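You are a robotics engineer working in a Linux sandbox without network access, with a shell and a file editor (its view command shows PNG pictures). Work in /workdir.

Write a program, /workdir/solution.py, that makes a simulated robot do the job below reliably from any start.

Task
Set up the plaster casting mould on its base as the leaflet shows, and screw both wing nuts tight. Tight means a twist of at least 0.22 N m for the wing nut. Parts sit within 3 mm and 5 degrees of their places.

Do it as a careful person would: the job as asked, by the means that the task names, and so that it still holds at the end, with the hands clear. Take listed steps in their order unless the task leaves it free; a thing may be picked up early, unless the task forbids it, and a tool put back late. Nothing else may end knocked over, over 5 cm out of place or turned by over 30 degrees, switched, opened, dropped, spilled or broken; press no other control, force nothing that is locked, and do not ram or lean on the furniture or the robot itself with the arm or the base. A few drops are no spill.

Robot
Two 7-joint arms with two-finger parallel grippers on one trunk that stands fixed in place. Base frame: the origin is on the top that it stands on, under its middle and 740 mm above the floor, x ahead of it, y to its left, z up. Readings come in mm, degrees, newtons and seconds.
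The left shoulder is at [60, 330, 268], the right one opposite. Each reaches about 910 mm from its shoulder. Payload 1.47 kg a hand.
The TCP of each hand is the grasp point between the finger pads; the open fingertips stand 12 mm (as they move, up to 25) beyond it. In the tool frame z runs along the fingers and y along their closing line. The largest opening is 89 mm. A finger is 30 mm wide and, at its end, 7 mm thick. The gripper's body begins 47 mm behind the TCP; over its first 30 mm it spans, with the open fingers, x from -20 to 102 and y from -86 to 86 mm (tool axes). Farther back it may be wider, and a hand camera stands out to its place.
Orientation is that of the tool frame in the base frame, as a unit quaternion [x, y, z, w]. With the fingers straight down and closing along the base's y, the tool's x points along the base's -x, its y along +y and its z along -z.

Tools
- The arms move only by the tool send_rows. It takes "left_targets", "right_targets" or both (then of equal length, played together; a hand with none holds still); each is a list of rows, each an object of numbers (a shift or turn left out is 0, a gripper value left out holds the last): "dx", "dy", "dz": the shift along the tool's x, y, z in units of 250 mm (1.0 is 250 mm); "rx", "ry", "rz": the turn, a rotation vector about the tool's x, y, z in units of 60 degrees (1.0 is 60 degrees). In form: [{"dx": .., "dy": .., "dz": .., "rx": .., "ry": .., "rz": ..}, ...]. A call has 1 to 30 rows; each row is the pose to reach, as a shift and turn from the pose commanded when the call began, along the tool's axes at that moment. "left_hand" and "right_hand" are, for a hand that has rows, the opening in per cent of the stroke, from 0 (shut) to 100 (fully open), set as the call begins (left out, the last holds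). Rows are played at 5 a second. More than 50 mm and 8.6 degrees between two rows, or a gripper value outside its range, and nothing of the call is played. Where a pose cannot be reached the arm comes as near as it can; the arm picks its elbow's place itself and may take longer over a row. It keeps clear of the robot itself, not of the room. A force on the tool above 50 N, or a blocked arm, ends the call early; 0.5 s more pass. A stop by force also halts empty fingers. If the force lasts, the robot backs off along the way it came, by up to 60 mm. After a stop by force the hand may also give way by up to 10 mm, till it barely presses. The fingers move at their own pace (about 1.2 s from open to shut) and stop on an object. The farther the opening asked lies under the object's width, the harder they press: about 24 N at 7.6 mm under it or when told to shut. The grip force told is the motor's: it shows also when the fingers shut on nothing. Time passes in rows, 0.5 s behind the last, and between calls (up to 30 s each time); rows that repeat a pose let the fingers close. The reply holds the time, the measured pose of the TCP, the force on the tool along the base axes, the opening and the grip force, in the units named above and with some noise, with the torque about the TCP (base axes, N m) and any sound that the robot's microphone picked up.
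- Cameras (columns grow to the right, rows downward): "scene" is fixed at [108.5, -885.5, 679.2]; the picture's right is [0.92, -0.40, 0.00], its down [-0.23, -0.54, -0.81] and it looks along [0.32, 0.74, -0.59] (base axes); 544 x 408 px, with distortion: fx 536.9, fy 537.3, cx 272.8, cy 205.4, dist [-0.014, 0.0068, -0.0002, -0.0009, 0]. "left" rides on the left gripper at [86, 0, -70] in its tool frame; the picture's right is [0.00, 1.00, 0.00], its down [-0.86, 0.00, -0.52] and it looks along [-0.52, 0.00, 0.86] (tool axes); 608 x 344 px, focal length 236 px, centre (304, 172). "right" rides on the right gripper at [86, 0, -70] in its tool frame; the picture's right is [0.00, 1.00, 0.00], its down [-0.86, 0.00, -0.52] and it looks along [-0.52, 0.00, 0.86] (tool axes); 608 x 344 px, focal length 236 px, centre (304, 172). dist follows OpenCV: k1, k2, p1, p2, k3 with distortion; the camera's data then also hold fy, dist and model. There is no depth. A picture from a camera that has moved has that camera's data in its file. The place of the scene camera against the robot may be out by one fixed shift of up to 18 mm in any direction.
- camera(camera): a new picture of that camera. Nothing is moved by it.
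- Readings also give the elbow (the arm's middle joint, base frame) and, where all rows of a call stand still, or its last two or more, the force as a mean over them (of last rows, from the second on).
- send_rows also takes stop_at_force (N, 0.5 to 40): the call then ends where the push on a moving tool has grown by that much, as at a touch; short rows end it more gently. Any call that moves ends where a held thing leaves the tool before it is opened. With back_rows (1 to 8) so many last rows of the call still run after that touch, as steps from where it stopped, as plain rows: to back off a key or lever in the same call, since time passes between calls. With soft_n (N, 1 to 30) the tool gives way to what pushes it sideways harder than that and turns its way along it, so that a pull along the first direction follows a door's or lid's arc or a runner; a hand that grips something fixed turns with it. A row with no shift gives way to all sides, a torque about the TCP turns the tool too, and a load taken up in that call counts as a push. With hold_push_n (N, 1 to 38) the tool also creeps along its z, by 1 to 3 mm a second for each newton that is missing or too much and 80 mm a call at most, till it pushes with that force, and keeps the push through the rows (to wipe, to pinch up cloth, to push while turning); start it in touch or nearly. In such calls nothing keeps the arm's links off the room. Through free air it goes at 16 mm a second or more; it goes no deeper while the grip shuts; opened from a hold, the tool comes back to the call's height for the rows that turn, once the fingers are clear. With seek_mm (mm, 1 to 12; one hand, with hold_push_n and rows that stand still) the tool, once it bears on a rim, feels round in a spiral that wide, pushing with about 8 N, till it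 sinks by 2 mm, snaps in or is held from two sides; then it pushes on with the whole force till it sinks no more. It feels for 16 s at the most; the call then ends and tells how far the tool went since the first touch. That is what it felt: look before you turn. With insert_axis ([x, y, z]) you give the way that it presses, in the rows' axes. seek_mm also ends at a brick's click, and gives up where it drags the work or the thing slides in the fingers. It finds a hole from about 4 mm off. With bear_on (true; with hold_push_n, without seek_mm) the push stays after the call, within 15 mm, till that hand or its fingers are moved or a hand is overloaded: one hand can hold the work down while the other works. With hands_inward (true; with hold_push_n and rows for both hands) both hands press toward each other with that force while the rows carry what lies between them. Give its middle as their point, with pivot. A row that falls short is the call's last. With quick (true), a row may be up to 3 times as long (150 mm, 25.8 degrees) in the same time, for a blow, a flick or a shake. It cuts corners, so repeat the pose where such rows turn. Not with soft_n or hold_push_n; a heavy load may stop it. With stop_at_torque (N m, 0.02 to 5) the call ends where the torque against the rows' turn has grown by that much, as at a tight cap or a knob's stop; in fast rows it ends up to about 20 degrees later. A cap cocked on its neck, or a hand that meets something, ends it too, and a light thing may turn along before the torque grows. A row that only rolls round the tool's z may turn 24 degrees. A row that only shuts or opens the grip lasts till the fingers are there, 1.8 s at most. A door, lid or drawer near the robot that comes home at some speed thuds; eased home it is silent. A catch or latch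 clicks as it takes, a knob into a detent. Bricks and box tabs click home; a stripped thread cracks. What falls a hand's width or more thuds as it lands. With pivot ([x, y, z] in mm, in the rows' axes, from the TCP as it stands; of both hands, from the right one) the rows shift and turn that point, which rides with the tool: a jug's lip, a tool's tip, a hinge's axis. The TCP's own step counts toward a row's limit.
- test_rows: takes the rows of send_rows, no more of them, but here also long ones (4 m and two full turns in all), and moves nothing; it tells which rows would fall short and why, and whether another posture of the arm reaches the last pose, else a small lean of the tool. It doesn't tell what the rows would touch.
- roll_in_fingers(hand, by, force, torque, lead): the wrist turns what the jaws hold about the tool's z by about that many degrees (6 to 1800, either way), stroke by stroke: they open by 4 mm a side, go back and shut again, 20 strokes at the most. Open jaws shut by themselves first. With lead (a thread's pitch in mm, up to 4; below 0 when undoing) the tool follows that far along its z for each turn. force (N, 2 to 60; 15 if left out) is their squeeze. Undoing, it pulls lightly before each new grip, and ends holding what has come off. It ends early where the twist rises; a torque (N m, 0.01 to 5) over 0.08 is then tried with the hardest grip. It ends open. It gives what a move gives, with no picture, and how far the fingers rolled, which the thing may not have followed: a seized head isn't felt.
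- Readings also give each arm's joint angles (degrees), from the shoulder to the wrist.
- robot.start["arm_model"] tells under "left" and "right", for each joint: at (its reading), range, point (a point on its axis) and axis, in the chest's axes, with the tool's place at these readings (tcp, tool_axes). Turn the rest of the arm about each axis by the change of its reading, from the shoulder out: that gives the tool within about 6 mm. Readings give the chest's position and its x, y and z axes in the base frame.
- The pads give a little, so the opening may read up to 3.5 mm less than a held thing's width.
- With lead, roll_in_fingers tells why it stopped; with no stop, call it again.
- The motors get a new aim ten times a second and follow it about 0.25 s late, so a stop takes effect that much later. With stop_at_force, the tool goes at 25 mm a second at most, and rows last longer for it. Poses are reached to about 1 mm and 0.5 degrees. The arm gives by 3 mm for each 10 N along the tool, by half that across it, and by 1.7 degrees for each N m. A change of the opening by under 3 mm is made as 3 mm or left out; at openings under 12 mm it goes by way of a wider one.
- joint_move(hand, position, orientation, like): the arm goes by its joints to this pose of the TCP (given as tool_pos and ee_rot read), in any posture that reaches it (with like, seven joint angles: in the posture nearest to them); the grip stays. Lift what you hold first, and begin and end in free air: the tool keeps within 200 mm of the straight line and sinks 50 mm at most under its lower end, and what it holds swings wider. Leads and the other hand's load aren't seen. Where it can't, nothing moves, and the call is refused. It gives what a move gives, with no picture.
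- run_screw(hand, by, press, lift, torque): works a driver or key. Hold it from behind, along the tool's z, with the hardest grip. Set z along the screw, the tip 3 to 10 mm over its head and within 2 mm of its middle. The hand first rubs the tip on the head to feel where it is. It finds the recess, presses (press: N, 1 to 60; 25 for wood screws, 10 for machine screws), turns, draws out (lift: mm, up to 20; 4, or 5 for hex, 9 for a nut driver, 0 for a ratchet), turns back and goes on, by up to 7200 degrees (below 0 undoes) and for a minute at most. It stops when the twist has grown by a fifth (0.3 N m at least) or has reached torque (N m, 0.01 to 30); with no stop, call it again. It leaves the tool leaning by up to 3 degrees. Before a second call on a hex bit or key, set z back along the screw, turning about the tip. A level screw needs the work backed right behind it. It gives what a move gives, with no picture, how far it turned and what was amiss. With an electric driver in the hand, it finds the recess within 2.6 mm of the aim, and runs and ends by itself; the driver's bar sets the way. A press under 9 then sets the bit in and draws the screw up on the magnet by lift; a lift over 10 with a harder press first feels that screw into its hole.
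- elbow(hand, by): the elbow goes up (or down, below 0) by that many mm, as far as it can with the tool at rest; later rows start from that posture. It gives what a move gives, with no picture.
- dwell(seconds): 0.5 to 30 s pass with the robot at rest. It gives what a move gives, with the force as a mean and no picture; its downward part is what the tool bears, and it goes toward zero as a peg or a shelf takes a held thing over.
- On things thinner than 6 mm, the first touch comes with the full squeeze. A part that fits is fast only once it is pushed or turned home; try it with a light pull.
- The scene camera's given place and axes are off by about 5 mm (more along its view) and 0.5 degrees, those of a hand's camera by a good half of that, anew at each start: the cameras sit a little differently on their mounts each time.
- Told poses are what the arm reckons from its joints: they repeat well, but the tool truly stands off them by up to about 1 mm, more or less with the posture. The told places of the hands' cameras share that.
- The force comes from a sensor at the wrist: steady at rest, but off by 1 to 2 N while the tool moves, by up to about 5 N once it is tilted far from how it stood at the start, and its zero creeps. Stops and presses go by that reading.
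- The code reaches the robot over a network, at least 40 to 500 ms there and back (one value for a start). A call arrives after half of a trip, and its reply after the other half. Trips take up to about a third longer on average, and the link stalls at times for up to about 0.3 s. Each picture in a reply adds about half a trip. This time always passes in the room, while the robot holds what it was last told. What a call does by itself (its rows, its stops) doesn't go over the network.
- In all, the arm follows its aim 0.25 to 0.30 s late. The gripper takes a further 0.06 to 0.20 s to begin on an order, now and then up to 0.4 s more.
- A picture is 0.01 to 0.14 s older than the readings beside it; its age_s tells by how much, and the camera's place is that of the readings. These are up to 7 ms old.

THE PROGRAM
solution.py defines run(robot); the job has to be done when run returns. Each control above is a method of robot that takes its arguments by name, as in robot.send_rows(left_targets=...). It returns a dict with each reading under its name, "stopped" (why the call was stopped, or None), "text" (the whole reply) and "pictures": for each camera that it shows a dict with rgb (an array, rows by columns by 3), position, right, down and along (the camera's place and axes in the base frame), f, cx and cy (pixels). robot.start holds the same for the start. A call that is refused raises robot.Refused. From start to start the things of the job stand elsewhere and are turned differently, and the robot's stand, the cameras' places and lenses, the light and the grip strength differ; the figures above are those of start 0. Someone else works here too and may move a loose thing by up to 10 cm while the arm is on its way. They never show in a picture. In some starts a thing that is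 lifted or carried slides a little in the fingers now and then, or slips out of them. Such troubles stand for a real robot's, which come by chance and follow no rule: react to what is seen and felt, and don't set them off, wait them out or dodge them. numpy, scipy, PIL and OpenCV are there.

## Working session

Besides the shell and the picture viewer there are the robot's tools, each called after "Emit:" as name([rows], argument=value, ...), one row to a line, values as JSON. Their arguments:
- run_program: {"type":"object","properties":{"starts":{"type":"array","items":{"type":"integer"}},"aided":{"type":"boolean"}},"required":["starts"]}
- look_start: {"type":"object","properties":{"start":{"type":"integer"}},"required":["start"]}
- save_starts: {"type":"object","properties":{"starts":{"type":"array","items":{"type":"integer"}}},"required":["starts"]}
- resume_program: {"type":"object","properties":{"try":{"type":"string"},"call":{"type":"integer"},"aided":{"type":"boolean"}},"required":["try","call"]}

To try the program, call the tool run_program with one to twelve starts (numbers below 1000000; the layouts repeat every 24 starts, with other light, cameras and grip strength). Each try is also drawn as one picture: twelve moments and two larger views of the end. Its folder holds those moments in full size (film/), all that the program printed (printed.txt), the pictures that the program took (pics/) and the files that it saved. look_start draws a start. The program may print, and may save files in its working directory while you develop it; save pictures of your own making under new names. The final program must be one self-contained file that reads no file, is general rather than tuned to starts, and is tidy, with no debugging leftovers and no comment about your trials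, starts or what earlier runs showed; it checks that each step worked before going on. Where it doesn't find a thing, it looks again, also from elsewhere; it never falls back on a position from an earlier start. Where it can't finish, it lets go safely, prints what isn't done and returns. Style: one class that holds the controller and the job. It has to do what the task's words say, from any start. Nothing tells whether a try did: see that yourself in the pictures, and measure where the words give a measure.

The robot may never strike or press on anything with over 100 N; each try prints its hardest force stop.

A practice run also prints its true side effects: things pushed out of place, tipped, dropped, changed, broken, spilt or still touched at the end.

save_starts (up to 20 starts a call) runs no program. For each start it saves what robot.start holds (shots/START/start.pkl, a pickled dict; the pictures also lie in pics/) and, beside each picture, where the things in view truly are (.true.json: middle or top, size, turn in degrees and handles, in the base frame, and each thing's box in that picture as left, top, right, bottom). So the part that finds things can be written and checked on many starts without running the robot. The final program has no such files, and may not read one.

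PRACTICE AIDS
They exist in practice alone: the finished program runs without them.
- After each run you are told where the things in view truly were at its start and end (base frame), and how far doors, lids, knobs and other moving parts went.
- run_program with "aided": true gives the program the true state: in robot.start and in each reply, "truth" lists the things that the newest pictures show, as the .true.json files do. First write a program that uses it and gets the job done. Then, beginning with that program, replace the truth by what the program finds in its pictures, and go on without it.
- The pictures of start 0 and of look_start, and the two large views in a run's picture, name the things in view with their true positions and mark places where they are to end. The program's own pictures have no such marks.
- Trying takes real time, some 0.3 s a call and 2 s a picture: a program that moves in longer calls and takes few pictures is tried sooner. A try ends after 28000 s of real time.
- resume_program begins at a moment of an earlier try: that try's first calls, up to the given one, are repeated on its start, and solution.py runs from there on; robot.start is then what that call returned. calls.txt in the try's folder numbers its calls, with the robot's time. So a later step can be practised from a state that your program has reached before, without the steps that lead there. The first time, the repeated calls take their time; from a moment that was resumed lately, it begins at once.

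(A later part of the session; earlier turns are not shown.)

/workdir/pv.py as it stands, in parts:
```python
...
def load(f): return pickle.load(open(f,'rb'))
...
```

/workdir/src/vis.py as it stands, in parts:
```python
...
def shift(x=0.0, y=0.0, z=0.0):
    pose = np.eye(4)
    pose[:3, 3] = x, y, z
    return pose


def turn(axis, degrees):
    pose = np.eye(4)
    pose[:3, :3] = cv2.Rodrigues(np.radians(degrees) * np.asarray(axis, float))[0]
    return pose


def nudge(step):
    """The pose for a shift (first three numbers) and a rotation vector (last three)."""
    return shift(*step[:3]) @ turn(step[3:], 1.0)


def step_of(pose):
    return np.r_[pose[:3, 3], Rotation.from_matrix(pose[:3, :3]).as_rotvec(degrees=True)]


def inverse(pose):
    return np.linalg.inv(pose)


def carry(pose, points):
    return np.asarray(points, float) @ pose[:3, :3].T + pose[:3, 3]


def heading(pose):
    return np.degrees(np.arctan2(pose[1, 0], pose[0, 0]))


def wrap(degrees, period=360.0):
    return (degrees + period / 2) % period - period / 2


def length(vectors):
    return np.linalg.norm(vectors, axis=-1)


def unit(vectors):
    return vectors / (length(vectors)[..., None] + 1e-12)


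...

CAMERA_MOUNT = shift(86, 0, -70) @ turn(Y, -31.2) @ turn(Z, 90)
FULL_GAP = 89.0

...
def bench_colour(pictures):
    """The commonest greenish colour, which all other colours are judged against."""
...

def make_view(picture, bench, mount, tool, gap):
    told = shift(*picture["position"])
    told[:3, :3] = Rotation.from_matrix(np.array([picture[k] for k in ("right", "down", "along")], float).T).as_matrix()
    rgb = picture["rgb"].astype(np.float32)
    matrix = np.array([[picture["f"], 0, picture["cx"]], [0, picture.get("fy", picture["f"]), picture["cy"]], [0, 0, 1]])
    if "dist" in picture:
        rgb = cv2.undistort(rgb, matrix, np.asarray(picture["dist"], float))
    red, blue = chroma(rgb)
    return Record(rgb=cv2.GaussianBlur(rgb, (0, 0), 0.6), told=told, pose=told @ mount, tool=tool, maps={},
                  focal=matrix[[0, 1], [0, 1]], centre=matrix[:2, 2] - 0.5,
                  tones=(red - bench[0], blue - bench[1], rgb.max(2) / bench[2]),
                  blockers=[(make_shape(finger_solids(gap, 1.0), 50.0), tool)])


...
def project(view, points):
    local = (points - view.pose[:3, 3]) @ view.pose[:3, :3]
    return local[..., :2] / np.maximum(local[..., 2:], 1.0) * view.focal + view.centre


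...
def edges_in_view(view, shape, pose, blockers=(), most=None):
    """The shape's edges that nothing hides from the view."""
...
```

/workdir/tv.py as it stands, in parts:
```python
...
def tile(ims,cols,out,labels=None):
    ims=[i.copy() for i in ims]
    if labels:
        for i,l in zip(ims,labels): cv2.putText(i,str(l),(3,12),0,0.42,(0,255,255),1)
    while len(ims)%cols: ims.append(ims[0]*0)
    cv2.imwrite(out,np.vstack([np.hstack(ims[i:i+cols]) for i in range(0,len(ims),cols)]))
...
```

```bash
cd /workdir
cat > src/arm.py <<'EOF'


# ---------------------------------------------------------------- the arms

HANDS = ("left", "right")
DOWN = turn(Y, 180)
POSTURE_SEEDS = ((0, 0, 70), (40, 0, 70), (-40, 0, 70), (0, 100, 40), (0, -100, 40))


def make_arm(start, hand):
    model = start["arm_model"][hand]
    chest, tool = shift(*start["chest position"]), shift(*model["tcp"])
    chest[:3, :3], tool[:3, :3] = np.transpose(start["chest axes"]), np.transpose(model["tool_axes"])
    return Record(points=carry(chest, model["point"]), axes=unit(np.array(model["axis"]) @ chest[:3, :3].T),
                  at=np.array(model["at"]), limits=np.array(model["range"]), tool=chest @ tool)


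def chain(arm, angles):
    """For each row of joint angles: a point on each joint's axis, the axes, and the tool's pose."""
    pose, points, axes = np.tile(np.eye(4), (len(angles), 1, 1)), [], []
    for point, axis, change in zip(arm.points, arm.axes, (angles - arm.at).T):
        points.append(pose[:, :3, :3] @ point + pose[:, :3, 3])
        axes.append(pose[:, :3, :3] @ axis)
        pose[:, :3, :3] = pose[:, :3, :3] @ Rotation.from_rotvec(np.outer(np.radians(change), axis)).as_matrix()
        pose[:, :3, 3] = points[-1] - pose[:, :3, :3] @ point
    return np.stack(points, 1), np.stack(axes, 1), pose @ arm.tool


def solve_joints(arm, tools, angles):
    """Joint angles for the tool poses, with the third joint kept as it is, and how strained each posture is."""
    for _ in range(22):
        points, axes, reached = chain(arm, angles)
        twist = Rotation.from_matrix(tools[:, :3, :3] @ reached[:, :3, :3].transpose(0, 2, 1)).as_rotvec()
        miss = np.c_[(tools - reached)[:, :3, 3] / 300, twist]
        slopes = np.concatenate([np.cross(axes, reached[:, None, :3, 3] - points) / 300, axes], 2)
        slopes[:, 2] = 0
        step = (slopes @ np.linalg.solve(slopes.transpose(0, 2, 1) @ slopes + 0.002 * np.eye(6), miss[..., None]))[..., 0]
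        angles = angles + np.degrees(step) * 0.5 / np.maximum(abs(step).max(1, keepdims=True), 0.5)
    angles = wrap(angles + [0, 0, 0, -90, 0, 0, 0]) + [0, 0, 0, 90, 0, 0, 0]
    spare = np.c_[angles - arm.limits[:, 0], arm.limits[:, 1] - angles, (angles[:, 3] - 40) / 2, abs(angles[:, 5]) - 6]
    strain = (np.clip(1 - spare / 14, 0, None) ** 2).sum(1) * 5 + abs(angles[:, 2]) / 20 + abs(angles[:, 4]) / 200
    return angles, np.where((length(miss) < 0.01) & (spare.min(1) > 2.5), strain, np.inf)


def postures(arm, *stages):
    """The easiest posture for each list of tool poses, of which each stage is reached from the one before."""
    stages = [np.repeat(tools, len(POSTURE_SEEDS), 0) for tools in stages]
    wrists = stages[0][:, :3, 3] - 220 * stages[0][:, :3, 2] - arm.points[0]
    angles = np.tile([0.0, 0, 0, 110, 0, 0, 0], (len(wrists), 1))
    angles[:, [2, 4, 5]] = np.tile(POSTURE_SEEDS, (len(wrists) // len(POSTURE_SEEDS), 1))
    angles[:, 0] = np.degrees(np.arctan2(wrists[:, 1], wrists[:, 0])) * np.sign(arm.axes[0, 2]) - 0.7 * angles[:, 2]
    _, axes, reached = chain(arm, angles)
    sine = (np.cross(reached[:, :3, 1], stages[0][:, :3, 1]) * axes[:, 6]).sum(1)
    angles[:, 6] = np.degrees(np.arctan2(sine, (reached[:, :3, 1] * stages[0][:, :3, 1]).sum(1)))
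    total = 0.0
    for number, tools in enumerate(stages):
        solved, strain = solve_joints(arm, tools, angles)
        total = total + strain + np.where((number > 0) & (abs(solved - angles).max(1) > 60), np.inf, 0)
        angles = solved
    best = total.reshape(-1, len(POSTURE_SEEDS)).argmin(1) + np.arange(0, len(total), len(POSTURE_SEEDS))
    return angles[best], total[best]
EOF
cat > t2.py <<'EOF'
import pickle,time,json
exec(open('src/vis.py').read()+open('src/arm.py').read())
np.set_printoptions(precision=1,suppress=True,linewidth=180)
st=pickle.load(open('shots/12/start.pkl','rb'))
arms={h:make_arm(st,h) for h in HANDS}
for h in HANDS:
    sh=arms[h].points[0]
    rs=[120,150,170,190,200,220,250,400,600,650,680,700,715]
    T=np.array([shift(sh[0]+r*0.8,sh[1]-np.sign(sh[1])*r*0.6,60)@turn(Z,180)@DOWN for r in rs])
    t=time.time(); q,c=postures(arms[h],T,shift(z=150)@T); print(time.time()-t)
    for r,a,b in zip(rs,q,c): print(h,r,a,round(b,1))
T=np.array([shift(420,80,25)@turn(Z,a)@DOWN@turn(Y,60) for a in range(0,360,30)])
q,c=postures(arms['left'],T,shift(z=150)@T)
for a,b in zip(q,c): print(a,round(b,1))
EOF
python t2.py
```

```text
0.03726673126220703
left 120 [ 36.9 -85.6   0.  169.4  -0.   96.2  36.9] inf
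left 150 [ 36.9 -75.7   0.  167.7  -0.   88.   36.9] inf
left 170 [ 36.9 -69.2   0.  166.1  -0.   83.1  36.9] inf
left 190 [ 36.9 -62.9   0.  164.3  -0.   78.7  36.9] inf
left 200 [ 36.9 -59.9   0.  163.2  -0.   76.6  36.9] inf
left 220 [ 36.9 -54.    0.  161.   -0.   73.   36.9] 3.1
left 250 [ 36.9 -45.7   0.  157.2  -0.   68.5  36.9] 0.7
left 400 [ 36.9 -12.1   0.  132.9   0.   59.2  36.9] 0.0
left 600 [36.9 26.2  0.  84.9 -0.  68.9 36.9] 0.0
left 650 [36.9 38.3  0.  65.8 -0.  75.9 36.9] 0.0
left 680 [36.9 48.6  0.  48.5 -0.  82.9 36.9] 2.5
left 700 [36.9 63.   0.  22.9 -0.  93.8 36.9] inf
left 715 [ 36.9  72.9   0.    5.4  -0.  100.7  36.9] inf
0.030774831771850586
right 120 [ 36.9 -85.6   0.  169.4  -0.   96.2  36.9] inf
right 150 [ 36.9 -75.7   0.  167.7  -0.   88.   36.9] inf
right 170 [ 36.9 -69.2   0.  166.1  -0.   83.1  36.9] inf
right 190 [ 36.9 -62.9   0.  164.3  -0.   78.7  36.9] inf
right 200 [ 36.9 -59.9   0.  163.2  -0.   76.6  36.9] inf
right 220 [ 36.9 -54.    0.  161.   -0.   73.   36.9] 3.1
right 250 [ 36.9 -45.7   0.  157.2  -0.   68.5  36.9] 0.8
right 400 [ 36.9 -12.1   0.  132.9   0.   59.2  36.9] 0.0
right 600 [36.9 26.2  0.  84.9  0.  68.9 36.9] 0.0
right 650 [36.9 38.3  0.  65.8  0.  75.9 36.9] 0.0
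right 680 [36.9 48.6  0.  48.5  0.  82.9 36.9] 2.5
right 700 [36.9 63.   0.  22.9  0.  93.8 36.9] inf
right 715 [ 36.9  72.9   0.    5.4   0.  100.8  36.9] inf
[  22.2   43.9    0.    72.6   22.1  119.6 -157.1] 0.3
[  13.7   29.7    0.    97.2   37.7  101.5 -145.7] 0.4
[   9.    13.7    0.   122.2   54.8   81.8 -139. ] 0.6
[  11.6   -2.9    0.   144.1   78.2   60.1 -134.9] 0.9
[  27.   -14.8    0.   155.6  117.5   32.2 -139.6] 3.7
[ 42.1   1.6   0.  169.7  13.4 -51.5  -2.3] 0.4
[ 68.1  13.8   0.  148.8  78.9 -55.  -19.8] 0.7
[ 59.9   2.4   0.  137.7 -69.7  67.4 136. ] 0.7
[ 59.6  19.    0.  114.4 -48.9  88.1 140.8] 0.5
[ 53.4  34.5   0.   89.2 -32.8 107.5 148.6] 0.3
[ 44.1  47.7   0.   65.9 -16.7 124.3 162.3] 1.0
[  12.9   58.8   40.    56.1  -15.3  132.5 -158.3] 5.7
```

```bash
cd /workdir; python - <<'EOF'
s=open('src/vis.py').read()
s=s.replace('''def make_view(picture, bench, mount, tool, gap):
    told = shift(*picture["position"])
    told[:3, :3] = Rotation.from_matrix(np.array([picture[k] for k in ("right", "down", "along")], float).T).as_matrix()
''','''def told_pose(picture):
    pose = shift(*picture["position"])
    pose[:3, :3] = Rotation.from_matrix(np.transpose([picture[axis] for axis in ("right", "down", "along")])).as_matrix()
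    return pose


def make_view(picture, bench, camera, misfit, gap):
    """camera is the camera's told pose on the tool, misfit its true pose against the told one."""
    told = told_pose(picture)
    tool = told @ inverse(camera)
''').replace("pose=told @ mount","pose=told @ misfit").replace("CAMERA_MOUNT = shift(86, 0, -70) @ turn(Y, -31.2) @ turn(Z, 90)\n","")
open('src/vis.py','w').write(s)
EOF
cat > src/job.py <<'EOF'


TRAVEL_HEIGHT = 210.0
PARKING = {"left": shift(300, 400, 330) @ turn(Z, 180) @ DOWN, "right": shift(260, -560, 330) @ turn(Z, 130) @ DOWN}
SURVEY = {"left": ((440, 140, 180), (200, 170, 90), (280, -80, 220)),
          "right": ((240, -200, 150), (440, -250, 180), (330, -480, 260))}


class MouldSetter:
    def __init__(self, robot):
        self.robot = robot
        self.reading = robot.start
        self.arms = {hand: make_arm(robot.start, hand) for hand in HANDS}
        self.aim = {hand: self.tool(hand) for hand in HANDS}
        self.camera = {hand: inverse(self.tool(hand)) @ told_pose(robot.start["pictures"][hand]) for hand in HANDS}
        self.misfit = {hand: np.eye(4) for hand in HANDS}
        self.bench = bench_colour([robot.start["pictures"][hand] for hand in HANDS])
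        self.parked = set()

    # ------------------------------------------------------------ moving

    def tool(self, hand):
        pose = shift(*self.reading[hand + "_tool_pos"])
        pose[:3, :3] = Rotation.from_quat(self.reading[hand + "_ee_rot"]).as_matrix()
        return pose

    def gap(self, hand):
        return self.reading[hand + "_finger_gap"]

    def play(self, hand, steps, gap=None, **options):
        """Plays nudges from the present aim as rows; tells whether the hand got to the last."""
        steps = np.array(steps, float)
        rows = [dict(zip(("dx", "dy", "dz", "rx", "ry", "rz"), (step / np.repeat([250, 60], 3)).tolist())) for step in steps]
        if gap is not None:
            options[hand + "_hand"] = float(np.clip(100 * gap / FULL_GAP, 0, 100))
        start = self.aim[hand]
        self.reading = self.robot.send_rows(**{hand + "_targets": rows}, **options)
        self.parked.discard(hand)
        way = steps[-1:]
        if self.reading["stopped"]:
            way = np.linspace(np.vstack([0 * steps[0], steps[:-1]]), steps, 100).reshape(-1, 6)
        got = step_of(inverse(start) @ self.tool(hand))
        misses = length(np.c_[way[:, :3] - got[:3], 2 * wrap(way[:, 3:] - got[3:])])
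        self.aim[hand] = start @ nudge(way[misses.argmin()]) if misses.min() < 4 else self.tool(hand)
        return not self.reading["stopped"] and misses.min() < 4

    def move(self, hand, goal, pace=45.0, **options):
        """Goes straight to the goal, by pace mm a row."""
        way = step_of(inverse(self.aim[hand]) @ goal)
        count = int(np.clip(np.ceil(max(length(way[:3]) / pace, length(way[3:]) / 8)), 1, 30))
        return self.play(hand, np.linspace(way / count, way, count), **options)

    def set_gap(self, hand, gap):
        self.play(hand, [np.zeros(6)], gap=gap)

    def rise(self, hand):
        if self.aim[hand][2, 3] < TRAVEL_HEIGHT - 10:
            self.move(hand, shift(z=TRAVEL_HEIGHT - self.aim[hand][2, 3]) @ self.aim[hand], 30)

    def swing(self, hand, goal, angles):
        """Goes by the joints to the goal, through the free air above all things."""
        self.rise(hand)
        try:
            self.reading = self.robot.joint_move(
                hand=hand, position=goal[:3, 3].tolist(), like=angles.tolist(),
                orientation=Rotation.from_matrix(goal[:3, :3]).as_quat().tolist())
        except self.robot.Refused:
            return False
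        self.parked.discard(hand)
        self.aim[hand] = self.tool(hand) if self.reading["stopped"] else goal
        return not self.reading["stopped"]

    def park(self, hand):
        if hand not in self.parked and self.swing(hand, PARKING[hand], postures(self.arms[hand], PARKING[hand][None])[0][0]):
            self.parked.add(hand)

    def travel(self, hand, goal, angles):
        self.park(HANDS[hand == "left"])
        return self.swing(hand, goal, angles)

    # ------------------------------------------------------------ looking

    def picture(self, hand):
        picture = self.robot.camera(camera=hand)["pictures"][hand]
        return make_view(picture, self.bench, self.camera[hand], self.misfit[hand], self.gap(hand))

    def look_at(self, hand, point, yaw, distance, lean=20.0):
        """A picture of the point, taken with the hand turned as nearly to the yaw as the arm allows."""
        sight = carry(self.camera[hand] @ turn(X, 8), distance * Z)
        changes = np.array([0, 20, -20, 40, -40, 70, -70, 110, -110, 180])
        tools = np.array([shift(*point) @ turn(Z, yaw + change) @ DOWN @ turn(Y, lean) @ shift(*-sight) for change in changes])
        angles, strain = postures(self.arms[hand], tools)
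        for best in np.argsort(strain + abs(changes) / 10)[:3]:
            if np.isfinite(strain[best]) and self.travel(hand, tools[best], angles[best]):
                return [self.picture(hand)]
        return []

    def survey(self):
        return [view for hand in HANDS for x, y, yaw in SURVEY[hand] for view in self.look_at(hand, (x, y, 0), yaw, 400)]


def run(robot):
    MouldSetter(robot).do_job()
EOF
cat > src/dev.py <<'EOF'


# ================= development hooks
import pickle as _pk, time as _time, sys as _sys
np.set_printoptions(precision=2, suppress=True, linewidth=200)
class Tap:
    """records every call and reply"""
    def __init__(s, robot):
        s.r = robot; s.start = robot.start; s.Refused = robot.Refused; s.f = open('log.pkl', 'wb'); s.n = 0; s.truth = robot.start.get('truth')
        s.dump(('start', {}, robot.start))
    def dump(s, rec):
        name, kw, rep = rec
        if isinstance(rep, dict) and rep.get('pictures'):
            rep = dict(rep, pictures={c: dict(p, rgb=cv2.imencode('.png', p['rgb'])[1]) for c, p in rep['pictures'].items()})
        _pk.dump((name, kw, rep), s.f); s.f.flush()
    def __getattr__(s, name):
        def call(**kw):
            try: rep = getattr(s.r, name)(**kw)
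            except s.Refused as e:
                print('   REFUSED', name, e); s.dump((name, kw, str(e))); raise
            if name != 'test_rows': s.n += 1
            s.dump((name, kw, rep))
            if name == 'camera': s.truth = rep.get('truth')
            odd = [l for l in rep['text'].split('\n') if not l.startswith(('left_', 'right_', 'chest', 't:', 'left joints', 'right joints'))
                   and 'changed by as much' not in l and 'grew by the amount' not in l] if name != 'camera' else []
            if odd: print('   #%d t=%s' % (s.n, rep.get('t')), name, [o[:230] for o in odd])
            return rep
        return call
EOF
cat > src/main_survey.py <<'EOF'
def run(robot):
    t0=_time.time()
    job = MouldSetter(Tap(robot))
    views = job.survey()
    base=[t for t in robot.start['truth'] if t['name']=='mould base'][0]
    for hand in HANDS[::-1]:
        for k in range(3): job.look_at(hand,(*base['centre'][:2],10),base['yaw']+(90,180,270)[k],250,lean=10)
    print('done',len(views),job.reading['t'],_time.time()-t0)
EOF
cat > build.py <<'EOF'
import sys
parts=['vis','arm','job']+sys.argv[1:]
open('solution.py','w').write(''.join(open(f'src/{p}.py').read() for p in parts))
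EOF
python build.py dev main_survey
```

```text
(no output)
```

Emit:
run_program(starts=[0,8,15,17], aided=true)

```text
start 0: the program ran to its end; ended at 63 s after 32 calls; force stops 0; side effects: none; picture: runs/014_start0/film.png
truly, at the start (base frame, mm): mould base middle [244.0, -127.0, 44.0], turned -79.0 degrees; pink bead mould middle [373.0, 98.0, 10.0], turned 2.0 degrees; long board middle [417.0, -115.0, 31.0], turned -90.0 degrees; long board middle [457.0, -115.0, 31.0], turned -90.0 degrees; long board middle [497.0, -115.0, 31.0], turned -90.0 degrees; end board middle [280.0, -304.0, 28.0], turned 0.0 degrees; clamp block middle [469.0, -309.0, 27.0], turned -38.0 degrees; end board middle [280.0, -346.0, 28.0], turned 0.0 degrees; clamp block middle [443.0, -389.0, 27.0], turned -8.0 degrees; wing nut middle [448.0, 172.0, 8.0], turned 73.0 degrees; wing nut middle [522.0, 135.0, 8.0], turned 73.0 degrees; mould leaflet middle [623.0, -126.0, 133.0], turned -90.0 degrees
truly, at the end (base frame, mm): mould base middle [244.0, -127.0, 44.0], turned -79.0 degrees; pink bead mould middle [373.0, 98.0, 10.0], turned 2.0 degrees; blue dentil mould middle [120.0, 146.0, 10.0], turned -155.0 degrees; long board middle [417.0, -115.0, 31.0], turned -90.0 degrees; long board middle [457.0, -115.0, 31.0], turned -90.0 degrees; long board middle [497.0, -115.0, 31.0], turned -90.0 degrees; end board middle [280.0, -304.0, 28.0], turned 0.0 degrees; clamp block middle [469.0, -309.0, 27.0], turned -38.0 degrees; end board middle [280.0, -346.0, 28.0], turned 0.0 degrees; clamp block middle [443.0, -389.0, 27.0], turned -8.0 degrees; wing nut middle [448.0, 172.0, 8.0], turned 73.0 degrees; wing nut middle [522.0, 135.0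, 8.0], turned 73.0 degrees; mould leaflet middle [623.0, -126.0, 133.0], turned -90.0 degrees
done 6 62.1 23.613152503967285

start 8: the program ran to its end; ended at 64 s after 32 calls; force stops 0; side effects: none; picture: runs/014_start8/film.png
truly, at the start (base frame, mm): mould base middle [273.0, -283.0, 44.0], turned -91.0 degrees; pink bead mould middle [469.0, -55.0, 10.0], turned 107.0 degrees; blue dentil mould middle [224.0, -21.0, 10.0], turned -25.0 degrees; long board middle [417.0, -265.0, 31.0], turned -90.0 degrees; long board middle [457.0, -265.0, 31.0], turned -90.0 degrees; long board middle [497.0, -265.0, 31.0], turned -90.0 degrees; end board middle [280.0, -454.0, 28.0], turned 0.0 degrees; clamp block middle [265.0, -554.0, 27.0], turned -23.0 degrees; end board middle [280.0, -496.0, 28.0], turned 0.0 degrees; clamp block middle [481.0, -499.0, 27.0], turned -140.0 degrees; wing nut middle [298.0, 70.0, 8.0], turned -43.0 degrees; wing nut middle [357.0, 63.0, 8.0], turned -129.0 degrees; dimmer knob middle [320.0, 140.0, 7.0], turned -90.0 degrees; dimmer knob middle [320.0, 194.0, 7.0], turned -90.0 degrees; mould leaflet middle [624.0, -265.0, 133.0], turned -90.0 degrees
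truly, at the end (base frame, mm): mould base middle [273.0, -283.0, 44.0], turned -91.0 degrees; pink bead mould middle [469.0, -55.0, 10.0], turned 107.0 degrees; blue dentil mould middle [224.0, -21.0, 10.0], turned -25.0 degrees; long board middle [417.0, -265.0, 31.0], turned -90.0 degrees; long board middle [457.0, -265.0, 31.0], turned -90.0 degrees; long board middle [497.0, -265.0, 31.0], turned -90.0 degrees; end board middle [280.0, -454.0, 28.0], turned 0.0 degrees; clamp block middle [265.0, -554.0, 27.0], turned -23.0 degrees; end board middle [280.0, -496.0, 28.0], turned 0.0 degrees; clamp block middle [481.0, -499.0, 27.0], turned -140.0 degrees; wing nut middle [298.0, 70.0, 8.0], turned -43.0 degrees; wing nut middle [357.0, 63.0, 8.0], turned -129.0 degrees; mould leaflet middle [624.0, -265.0, 133.0], turned -90.0 degrees
done 6 63.6 24.871869802474976

start 15: the program ran to its end; ended at 63 s after 32 calls; force stops 0; side effects: none; picture: runs/014_start15/film.png
truly, at the start (base frame, mm): mould base middle [222.0, -137.0, 44.0], turned -177.0 degrees; pink bead mould middle [350.0, 104.0, 10.0], turned 6.0 degrees; blue dentil mould middle [55.0, 107.0, 10.0], turned -163.0 degrees; long board middle [417.0, -115.0, 31.0], turned -90.0 degrees; long board middle [457.0, -115.0, 31.0], turned -90.0 degrees; long board middle [497.0, -115.0, 31.0], turned -90.0 degrees; end board middle [280.0, -304.0, 28.0], turned 0.0 degrees; clamp block middle [338.0, -397.0, 27.0], turned -145.0 degrees; end board middle [280.0, -346.0, 28.0], turned 0.0 degrees; clamp block middle [434.0, -386.0, 27.0], turned 167.0 degrees; wing nut middle [490.0, 21.0, 8.0], turned 106.0 degrees; wing nut middle [384.0, 33.0, 8.0], turned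 41.0 degrees; mould leaflet middle [623.0, -108.0, 133.0], turned -91.0 degrees
truly, at the end (base frame, mm): mould base middle [222.0, -137.0, 44.0], turned -177.0 degrees; pink bead mould middle [350.0, 104.0, 10.0], turned 6.0 degrees; blue dentil mould middle [55.0, 107.0, 10.0], turned -163.0 degrees; long board middle [417.0, -115.0, 31.0], turned -90.0 degrees; long board middle [457.0, -115.0, 31.0], turned -90.0 degrees; long board middle [497.0, -115.0, 31.0], turned -90.0 degrees; end board middle [280.0, -304.0, 28.0], turned 0.0 degrees; clamp block middle [338.0, -397.0, 27.0], turned -145.0 degrees; end board middle [280.0, -346.0, 28.0], turned 0.0 degrees; clamp block middle [434.0, -386.0, 27.0], turned 167.0 degrees; wing nut middle [490.0, 21.0, 8.0], turned 106.0 degrees; wing nut middle [384.0, 33.0, 8.0], turned 41.0 degrees; mould leaflet middle [623.0, -108.0, 133.0], turned -91.0 degrees
done 6 62.5 23.806498289108276

start 17: the program ran to its end; ended at 65 s after 32 calls; force stops 0; side effects: none; picture: runs/014_start17/film.png
truly, at the start (base frame, mm): mould base middle [269.0, -321.0, 44.0], turned -94.0 degrees; pink bead mould middle [307.0, -116.0, 10.0], turned 2.0 degrees; blue dentil mould middle [221.0, -6.0, 10.0], turned 124.0 degrees; long board middle [417.0, -315.0, 31.0], turned -90.0 degrees; long board middle [457.0, -315.0, 31.0], turned -90.0 degrees; long board middle [497.0, -315.0, 31.0], turned -90.0 degrees; end board middle [280.0, -504.0, 28.0], turned 0.0 degrees; clamp block middle [435.0, -457.0, 27.0], turned 161.0 degrees; end board middle [280.0, -546.0, 28.0], turned 0.0 degrees; clamp block middle [412.0, -528.0, 27.0], turned -157.0 degrees; wing nut middle [413.0,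 -76.0, 8.0], turned 41.0 degrees; wing nut middle [409.0, -154.0, 8.0], turned 7.0 degrees; dimmer knob middle [320.0, 90.0, 7.0], turned -90.0 degrees; dimmer knob middle [260.0, 90.0, 7.0], turned -90.0 degrees; dimmer knob middle [320.0, 144.0, 7.0], turned -90.0 degrees; dimmer knob middle [260.0, 144.0, 7.0], turned -90.0 degrees
truly, at the end (base frame, mm): mould base middle [269.0, -321.0, 44.0], turned -94.0 degrees; pink bead mould middle [307.0, -116.0, 10.0], turned 2.0 degrees; blue dentil mould middle [221.0, -6.0, 10.0], turned 124.0 degrees; long board middle [417.0, -315.0, 31.0], turned -90.0 degrees; long board middle [457.0, -315.0, 31.0], turned -90.0 degrees; long board middle [497.0, -315.0, 31.0], turned -90.0 degrees; end board middle [280.0, -504.0, 28.0], turned 0.0 degrees; clamp block middle [435.0, -457.0, 27.0], turned 161.0 degrees; end board middle [280.0, -546.0, 28.0], turned 0.0 degrees; clamp block middle [412.0, -528.0, 27.0], turned -157.0 degrees; wing nut middle [413.0, -76.0, 8.0], turned 41.0 degrees; wing nut middle [409.0, -154.0, 8.0], turned 7.0 degrees; mould leaflet middle [624.0, -315.0, 133.0], turned -90.0 degrees; dimmer knob middle [260.0, 90.0, 7.0], turned -90.0 degrees; dimmer knob middle [320.0, 90.0, 7.0], turned -90.0 degrees
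done 6 64.8 23.84465742111206
```

```bash
cd /workdir; ls runs | tail -5
```

```text
013_start12
014_start0
014_start15
014_start17
014_start8
```

```bash
cd /workdir; cat > lg.py <<'EOF'
import pickle,time,json,glob,sys,os
exec(open('src/vis.py').read()+open('src/arm.py').read()+open('src/job.py').read())
np.set_printoptions(precision=2,suppress=True,linewidth=200)
def load(run):
    out=[]; f=open(os.path.join(run if '/' in run else 'runs/'+run,'log.pkl'),'rb')
    while True:
        try: name,kw,rep=pickle.load(f)
        except EOFError: return out
        if isinstance(rep,dict) and rep.get('pictures'):
            for p in rep['pictures'].values(): p['rgb']=cv2.imdecode(p['rgb'],1)
        out.append((name,kw,rep))
class Fake:
    class Refused(Exception): pass
    def __init__(s,log): s.log=log; s.i=1; s.start=log[0][2]; s.n=0; s.truth=s.start.get('truth')
    def __getattr__(s,name):
        def call(**kw):
            n,k,rep=s.log[s.i]; s.i+=1; s.n+=1
            assert n==name,(n,name,s.i)
            if isinstance(rep,str): raise s.Refused(rep)
            if name=='camera': s.truth=rep.get('truth')
            return rep
        return call
def views_of(log,misfit=None):
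    job=MouldSetter(Fake(log)); out=[]; last=log[0][2]
    for i,(n,kw,rep) in enumerate(log):
        if n=='camera':
            h=kw['camera']
            v=make_view(rep['pictures'][h],job.bench,job.camera[h],(misfit or job.misfit)[h],last[h+'_finger_gap']); v.hand=h; v.truth=rep.get('truth'); v.i=i; out.append(v)
        elif isinstance(rep,dict) and 'left_finger_gap' in rep: last=rep
    return job,out
def draw(view,items=(),scale=3,crop=True,pad=20,gamma=1.2,size=None,blockers=()):
    im=np.clip(255*(view.rgb[...,::-1]/255)**(1/gamma),0,255).astype(np.uint8)
    P=[]
    for shape,pose in items:
        p,a,o=edges_in_view(view,shape,pose,blockers)
        P.append((project(view,carry(pose,p)),o))
    lo=np.array([0,0]);hi=np.array(im.shape[1::-1])
    if crop and P:
        allp=np.vstack([p for p,o in P])
        if len(allp): lo=np.maximum(allp.min(0)-pad,0).astype(int); hi=np.minimum(allp.max(0)+pad,hi).astype(int)
    if size: scale=min(size[0]/(hi-lo)[0],size[1]/(hi-lo)[1])
    im=cv2.resize(im[lo[1]:hi[1],lo[0]:hi[0]],None,fx=scale,fy=scale,interpolation=cv2.INTER_CUBIC)
    for p,o in P:
        for q,k in zip(p,o):
            c=((q-lo+0.5)*scale-0.5); cv2.circle(im,(int(round(c[0])),int(round(c[1]))),1 if scale>2 else 0,(255,255,0) if k else (255,0,255),-1)
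    if size:
        out=np.zeros((size[1],size[0],3),np.uint8); h,w=min(im.shape[0],size[1]),min(im.shape[1],size[0]); out[:h,:w]=im[:h,:w]; im=out
    return im
def tile(ims,cols,out='v/a.png',labels=None):
    ims=[i.copy() for i in ims]
    if labels:
        for i,l in zip(ims,labels): cv2.putText(i,str(l),(3,12),0,0.42,(0,255,255),1)
    while len(ims)%cols: ims.append(ims[0]*0)
    cv2.imwrite(out,np.vstack([np.hstack(ims[i:i+cols]) for i in range(0,len(ims),cols)]))
def ps(T): return np.r_[T[:3,3],heading(T)]
EOF
python -c "
from lg import *
job,V=views_of(load('014_start15'))
tile([draw(v,scale=0.85) for v in V],3)
for v in V: print(v.hand,v.pose[:3,3],v.pose[:3,2])
"
```

```text
left [463.9 141.4 399.7] [-0.2  -0.   -0.98]
left [200.5 147.5 399.8] [ 0.    0.19 -0.98]
left [297.9 -65.2 399.8] [-0.15 -0.12 -0.98]
right [ 258.4 -211.6  399.9] [-0.17  0.09 -0.98]
right [ 462.8 -250.8  399.7] [-0.2   0.   -0.98]
right [ 334.3 -458.8  400.3] [-0.03 -0.19 -0.98]
right [219.6 -80.1 253.6] [ 0.02 -0.36 -0.93]
right [ 165.2 -140.2  253.6] [ 0.36  0.02 -0.93]
right [ 224.9 -194.8  254.1] [-0.02  0.36 -0.93]
left [219.5 -79.4 253.8] [ 0.02 -0.36 -0.93]
left [ 164.9 -140.6  253.9] [ 0.36  0.02 -0.93]
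left [ 226.5 -194.4  254.1] [-0.02  0.36 -0.93]
```

View /workdir/v/a.png

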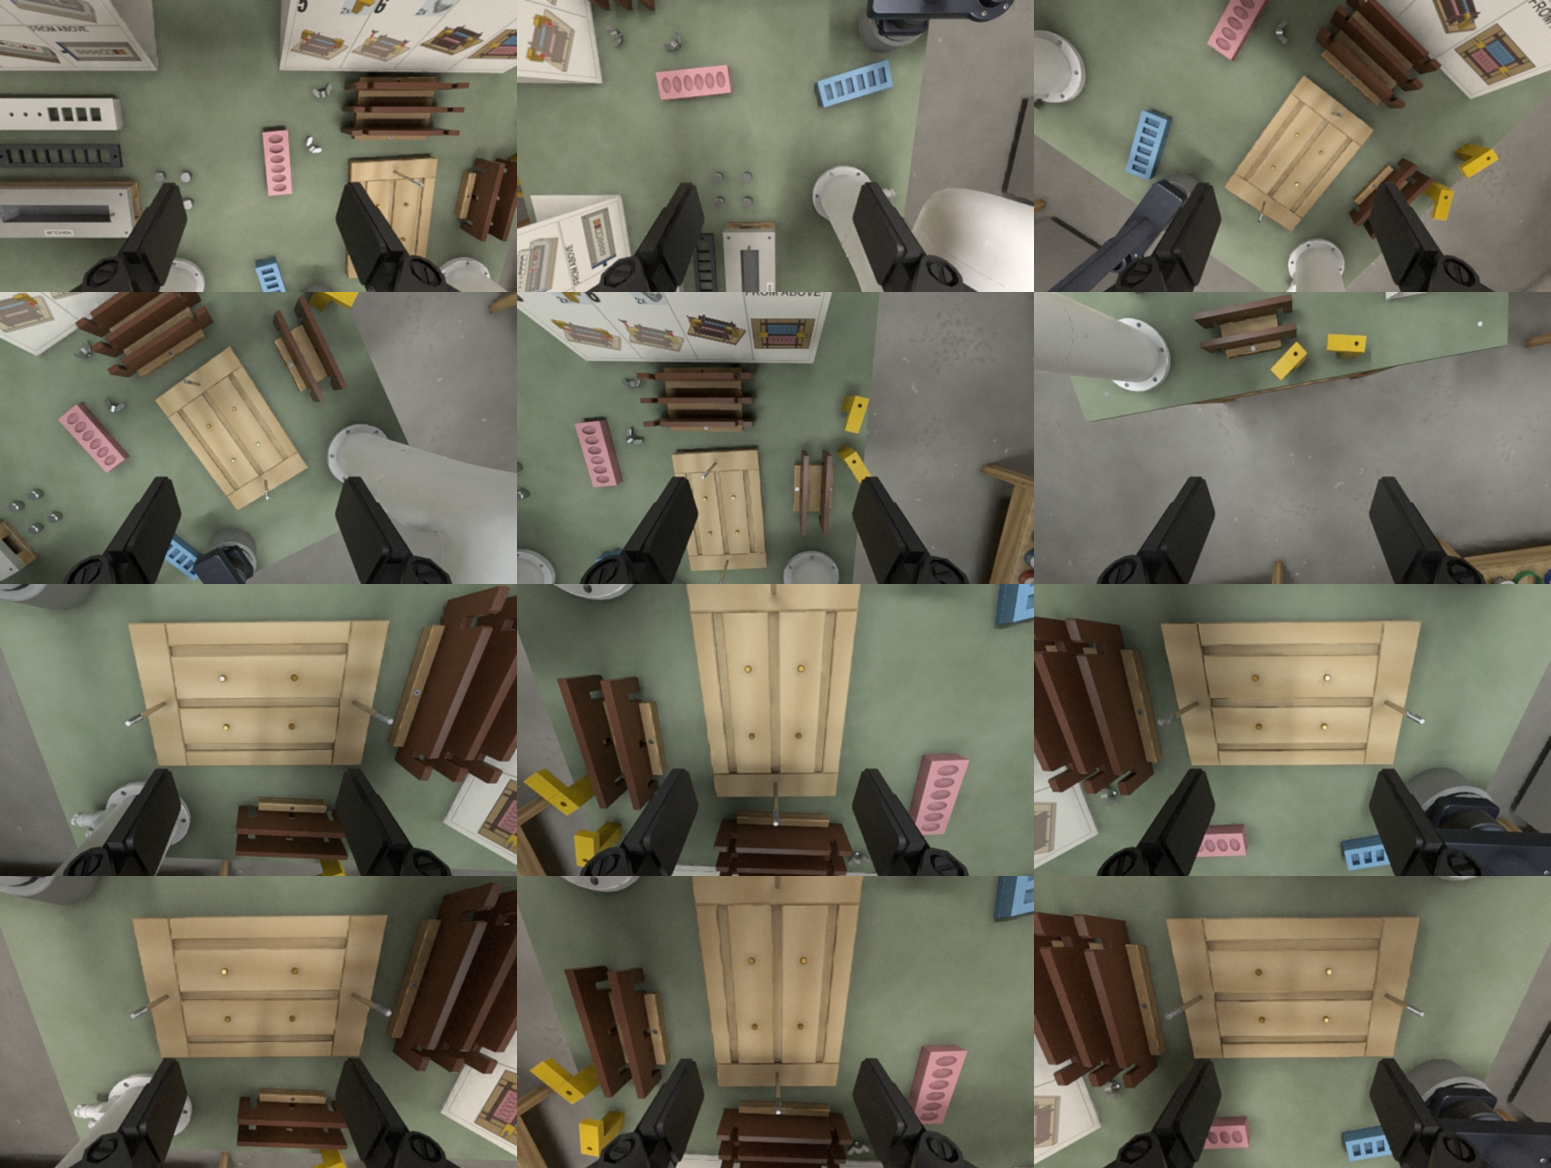

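```bash
cd /workdir; sed -i 's/(330, -480, 260)/(330, -440, 110)/' src/job.py; python build.py dev main_survey
```

```text
(no output)
```

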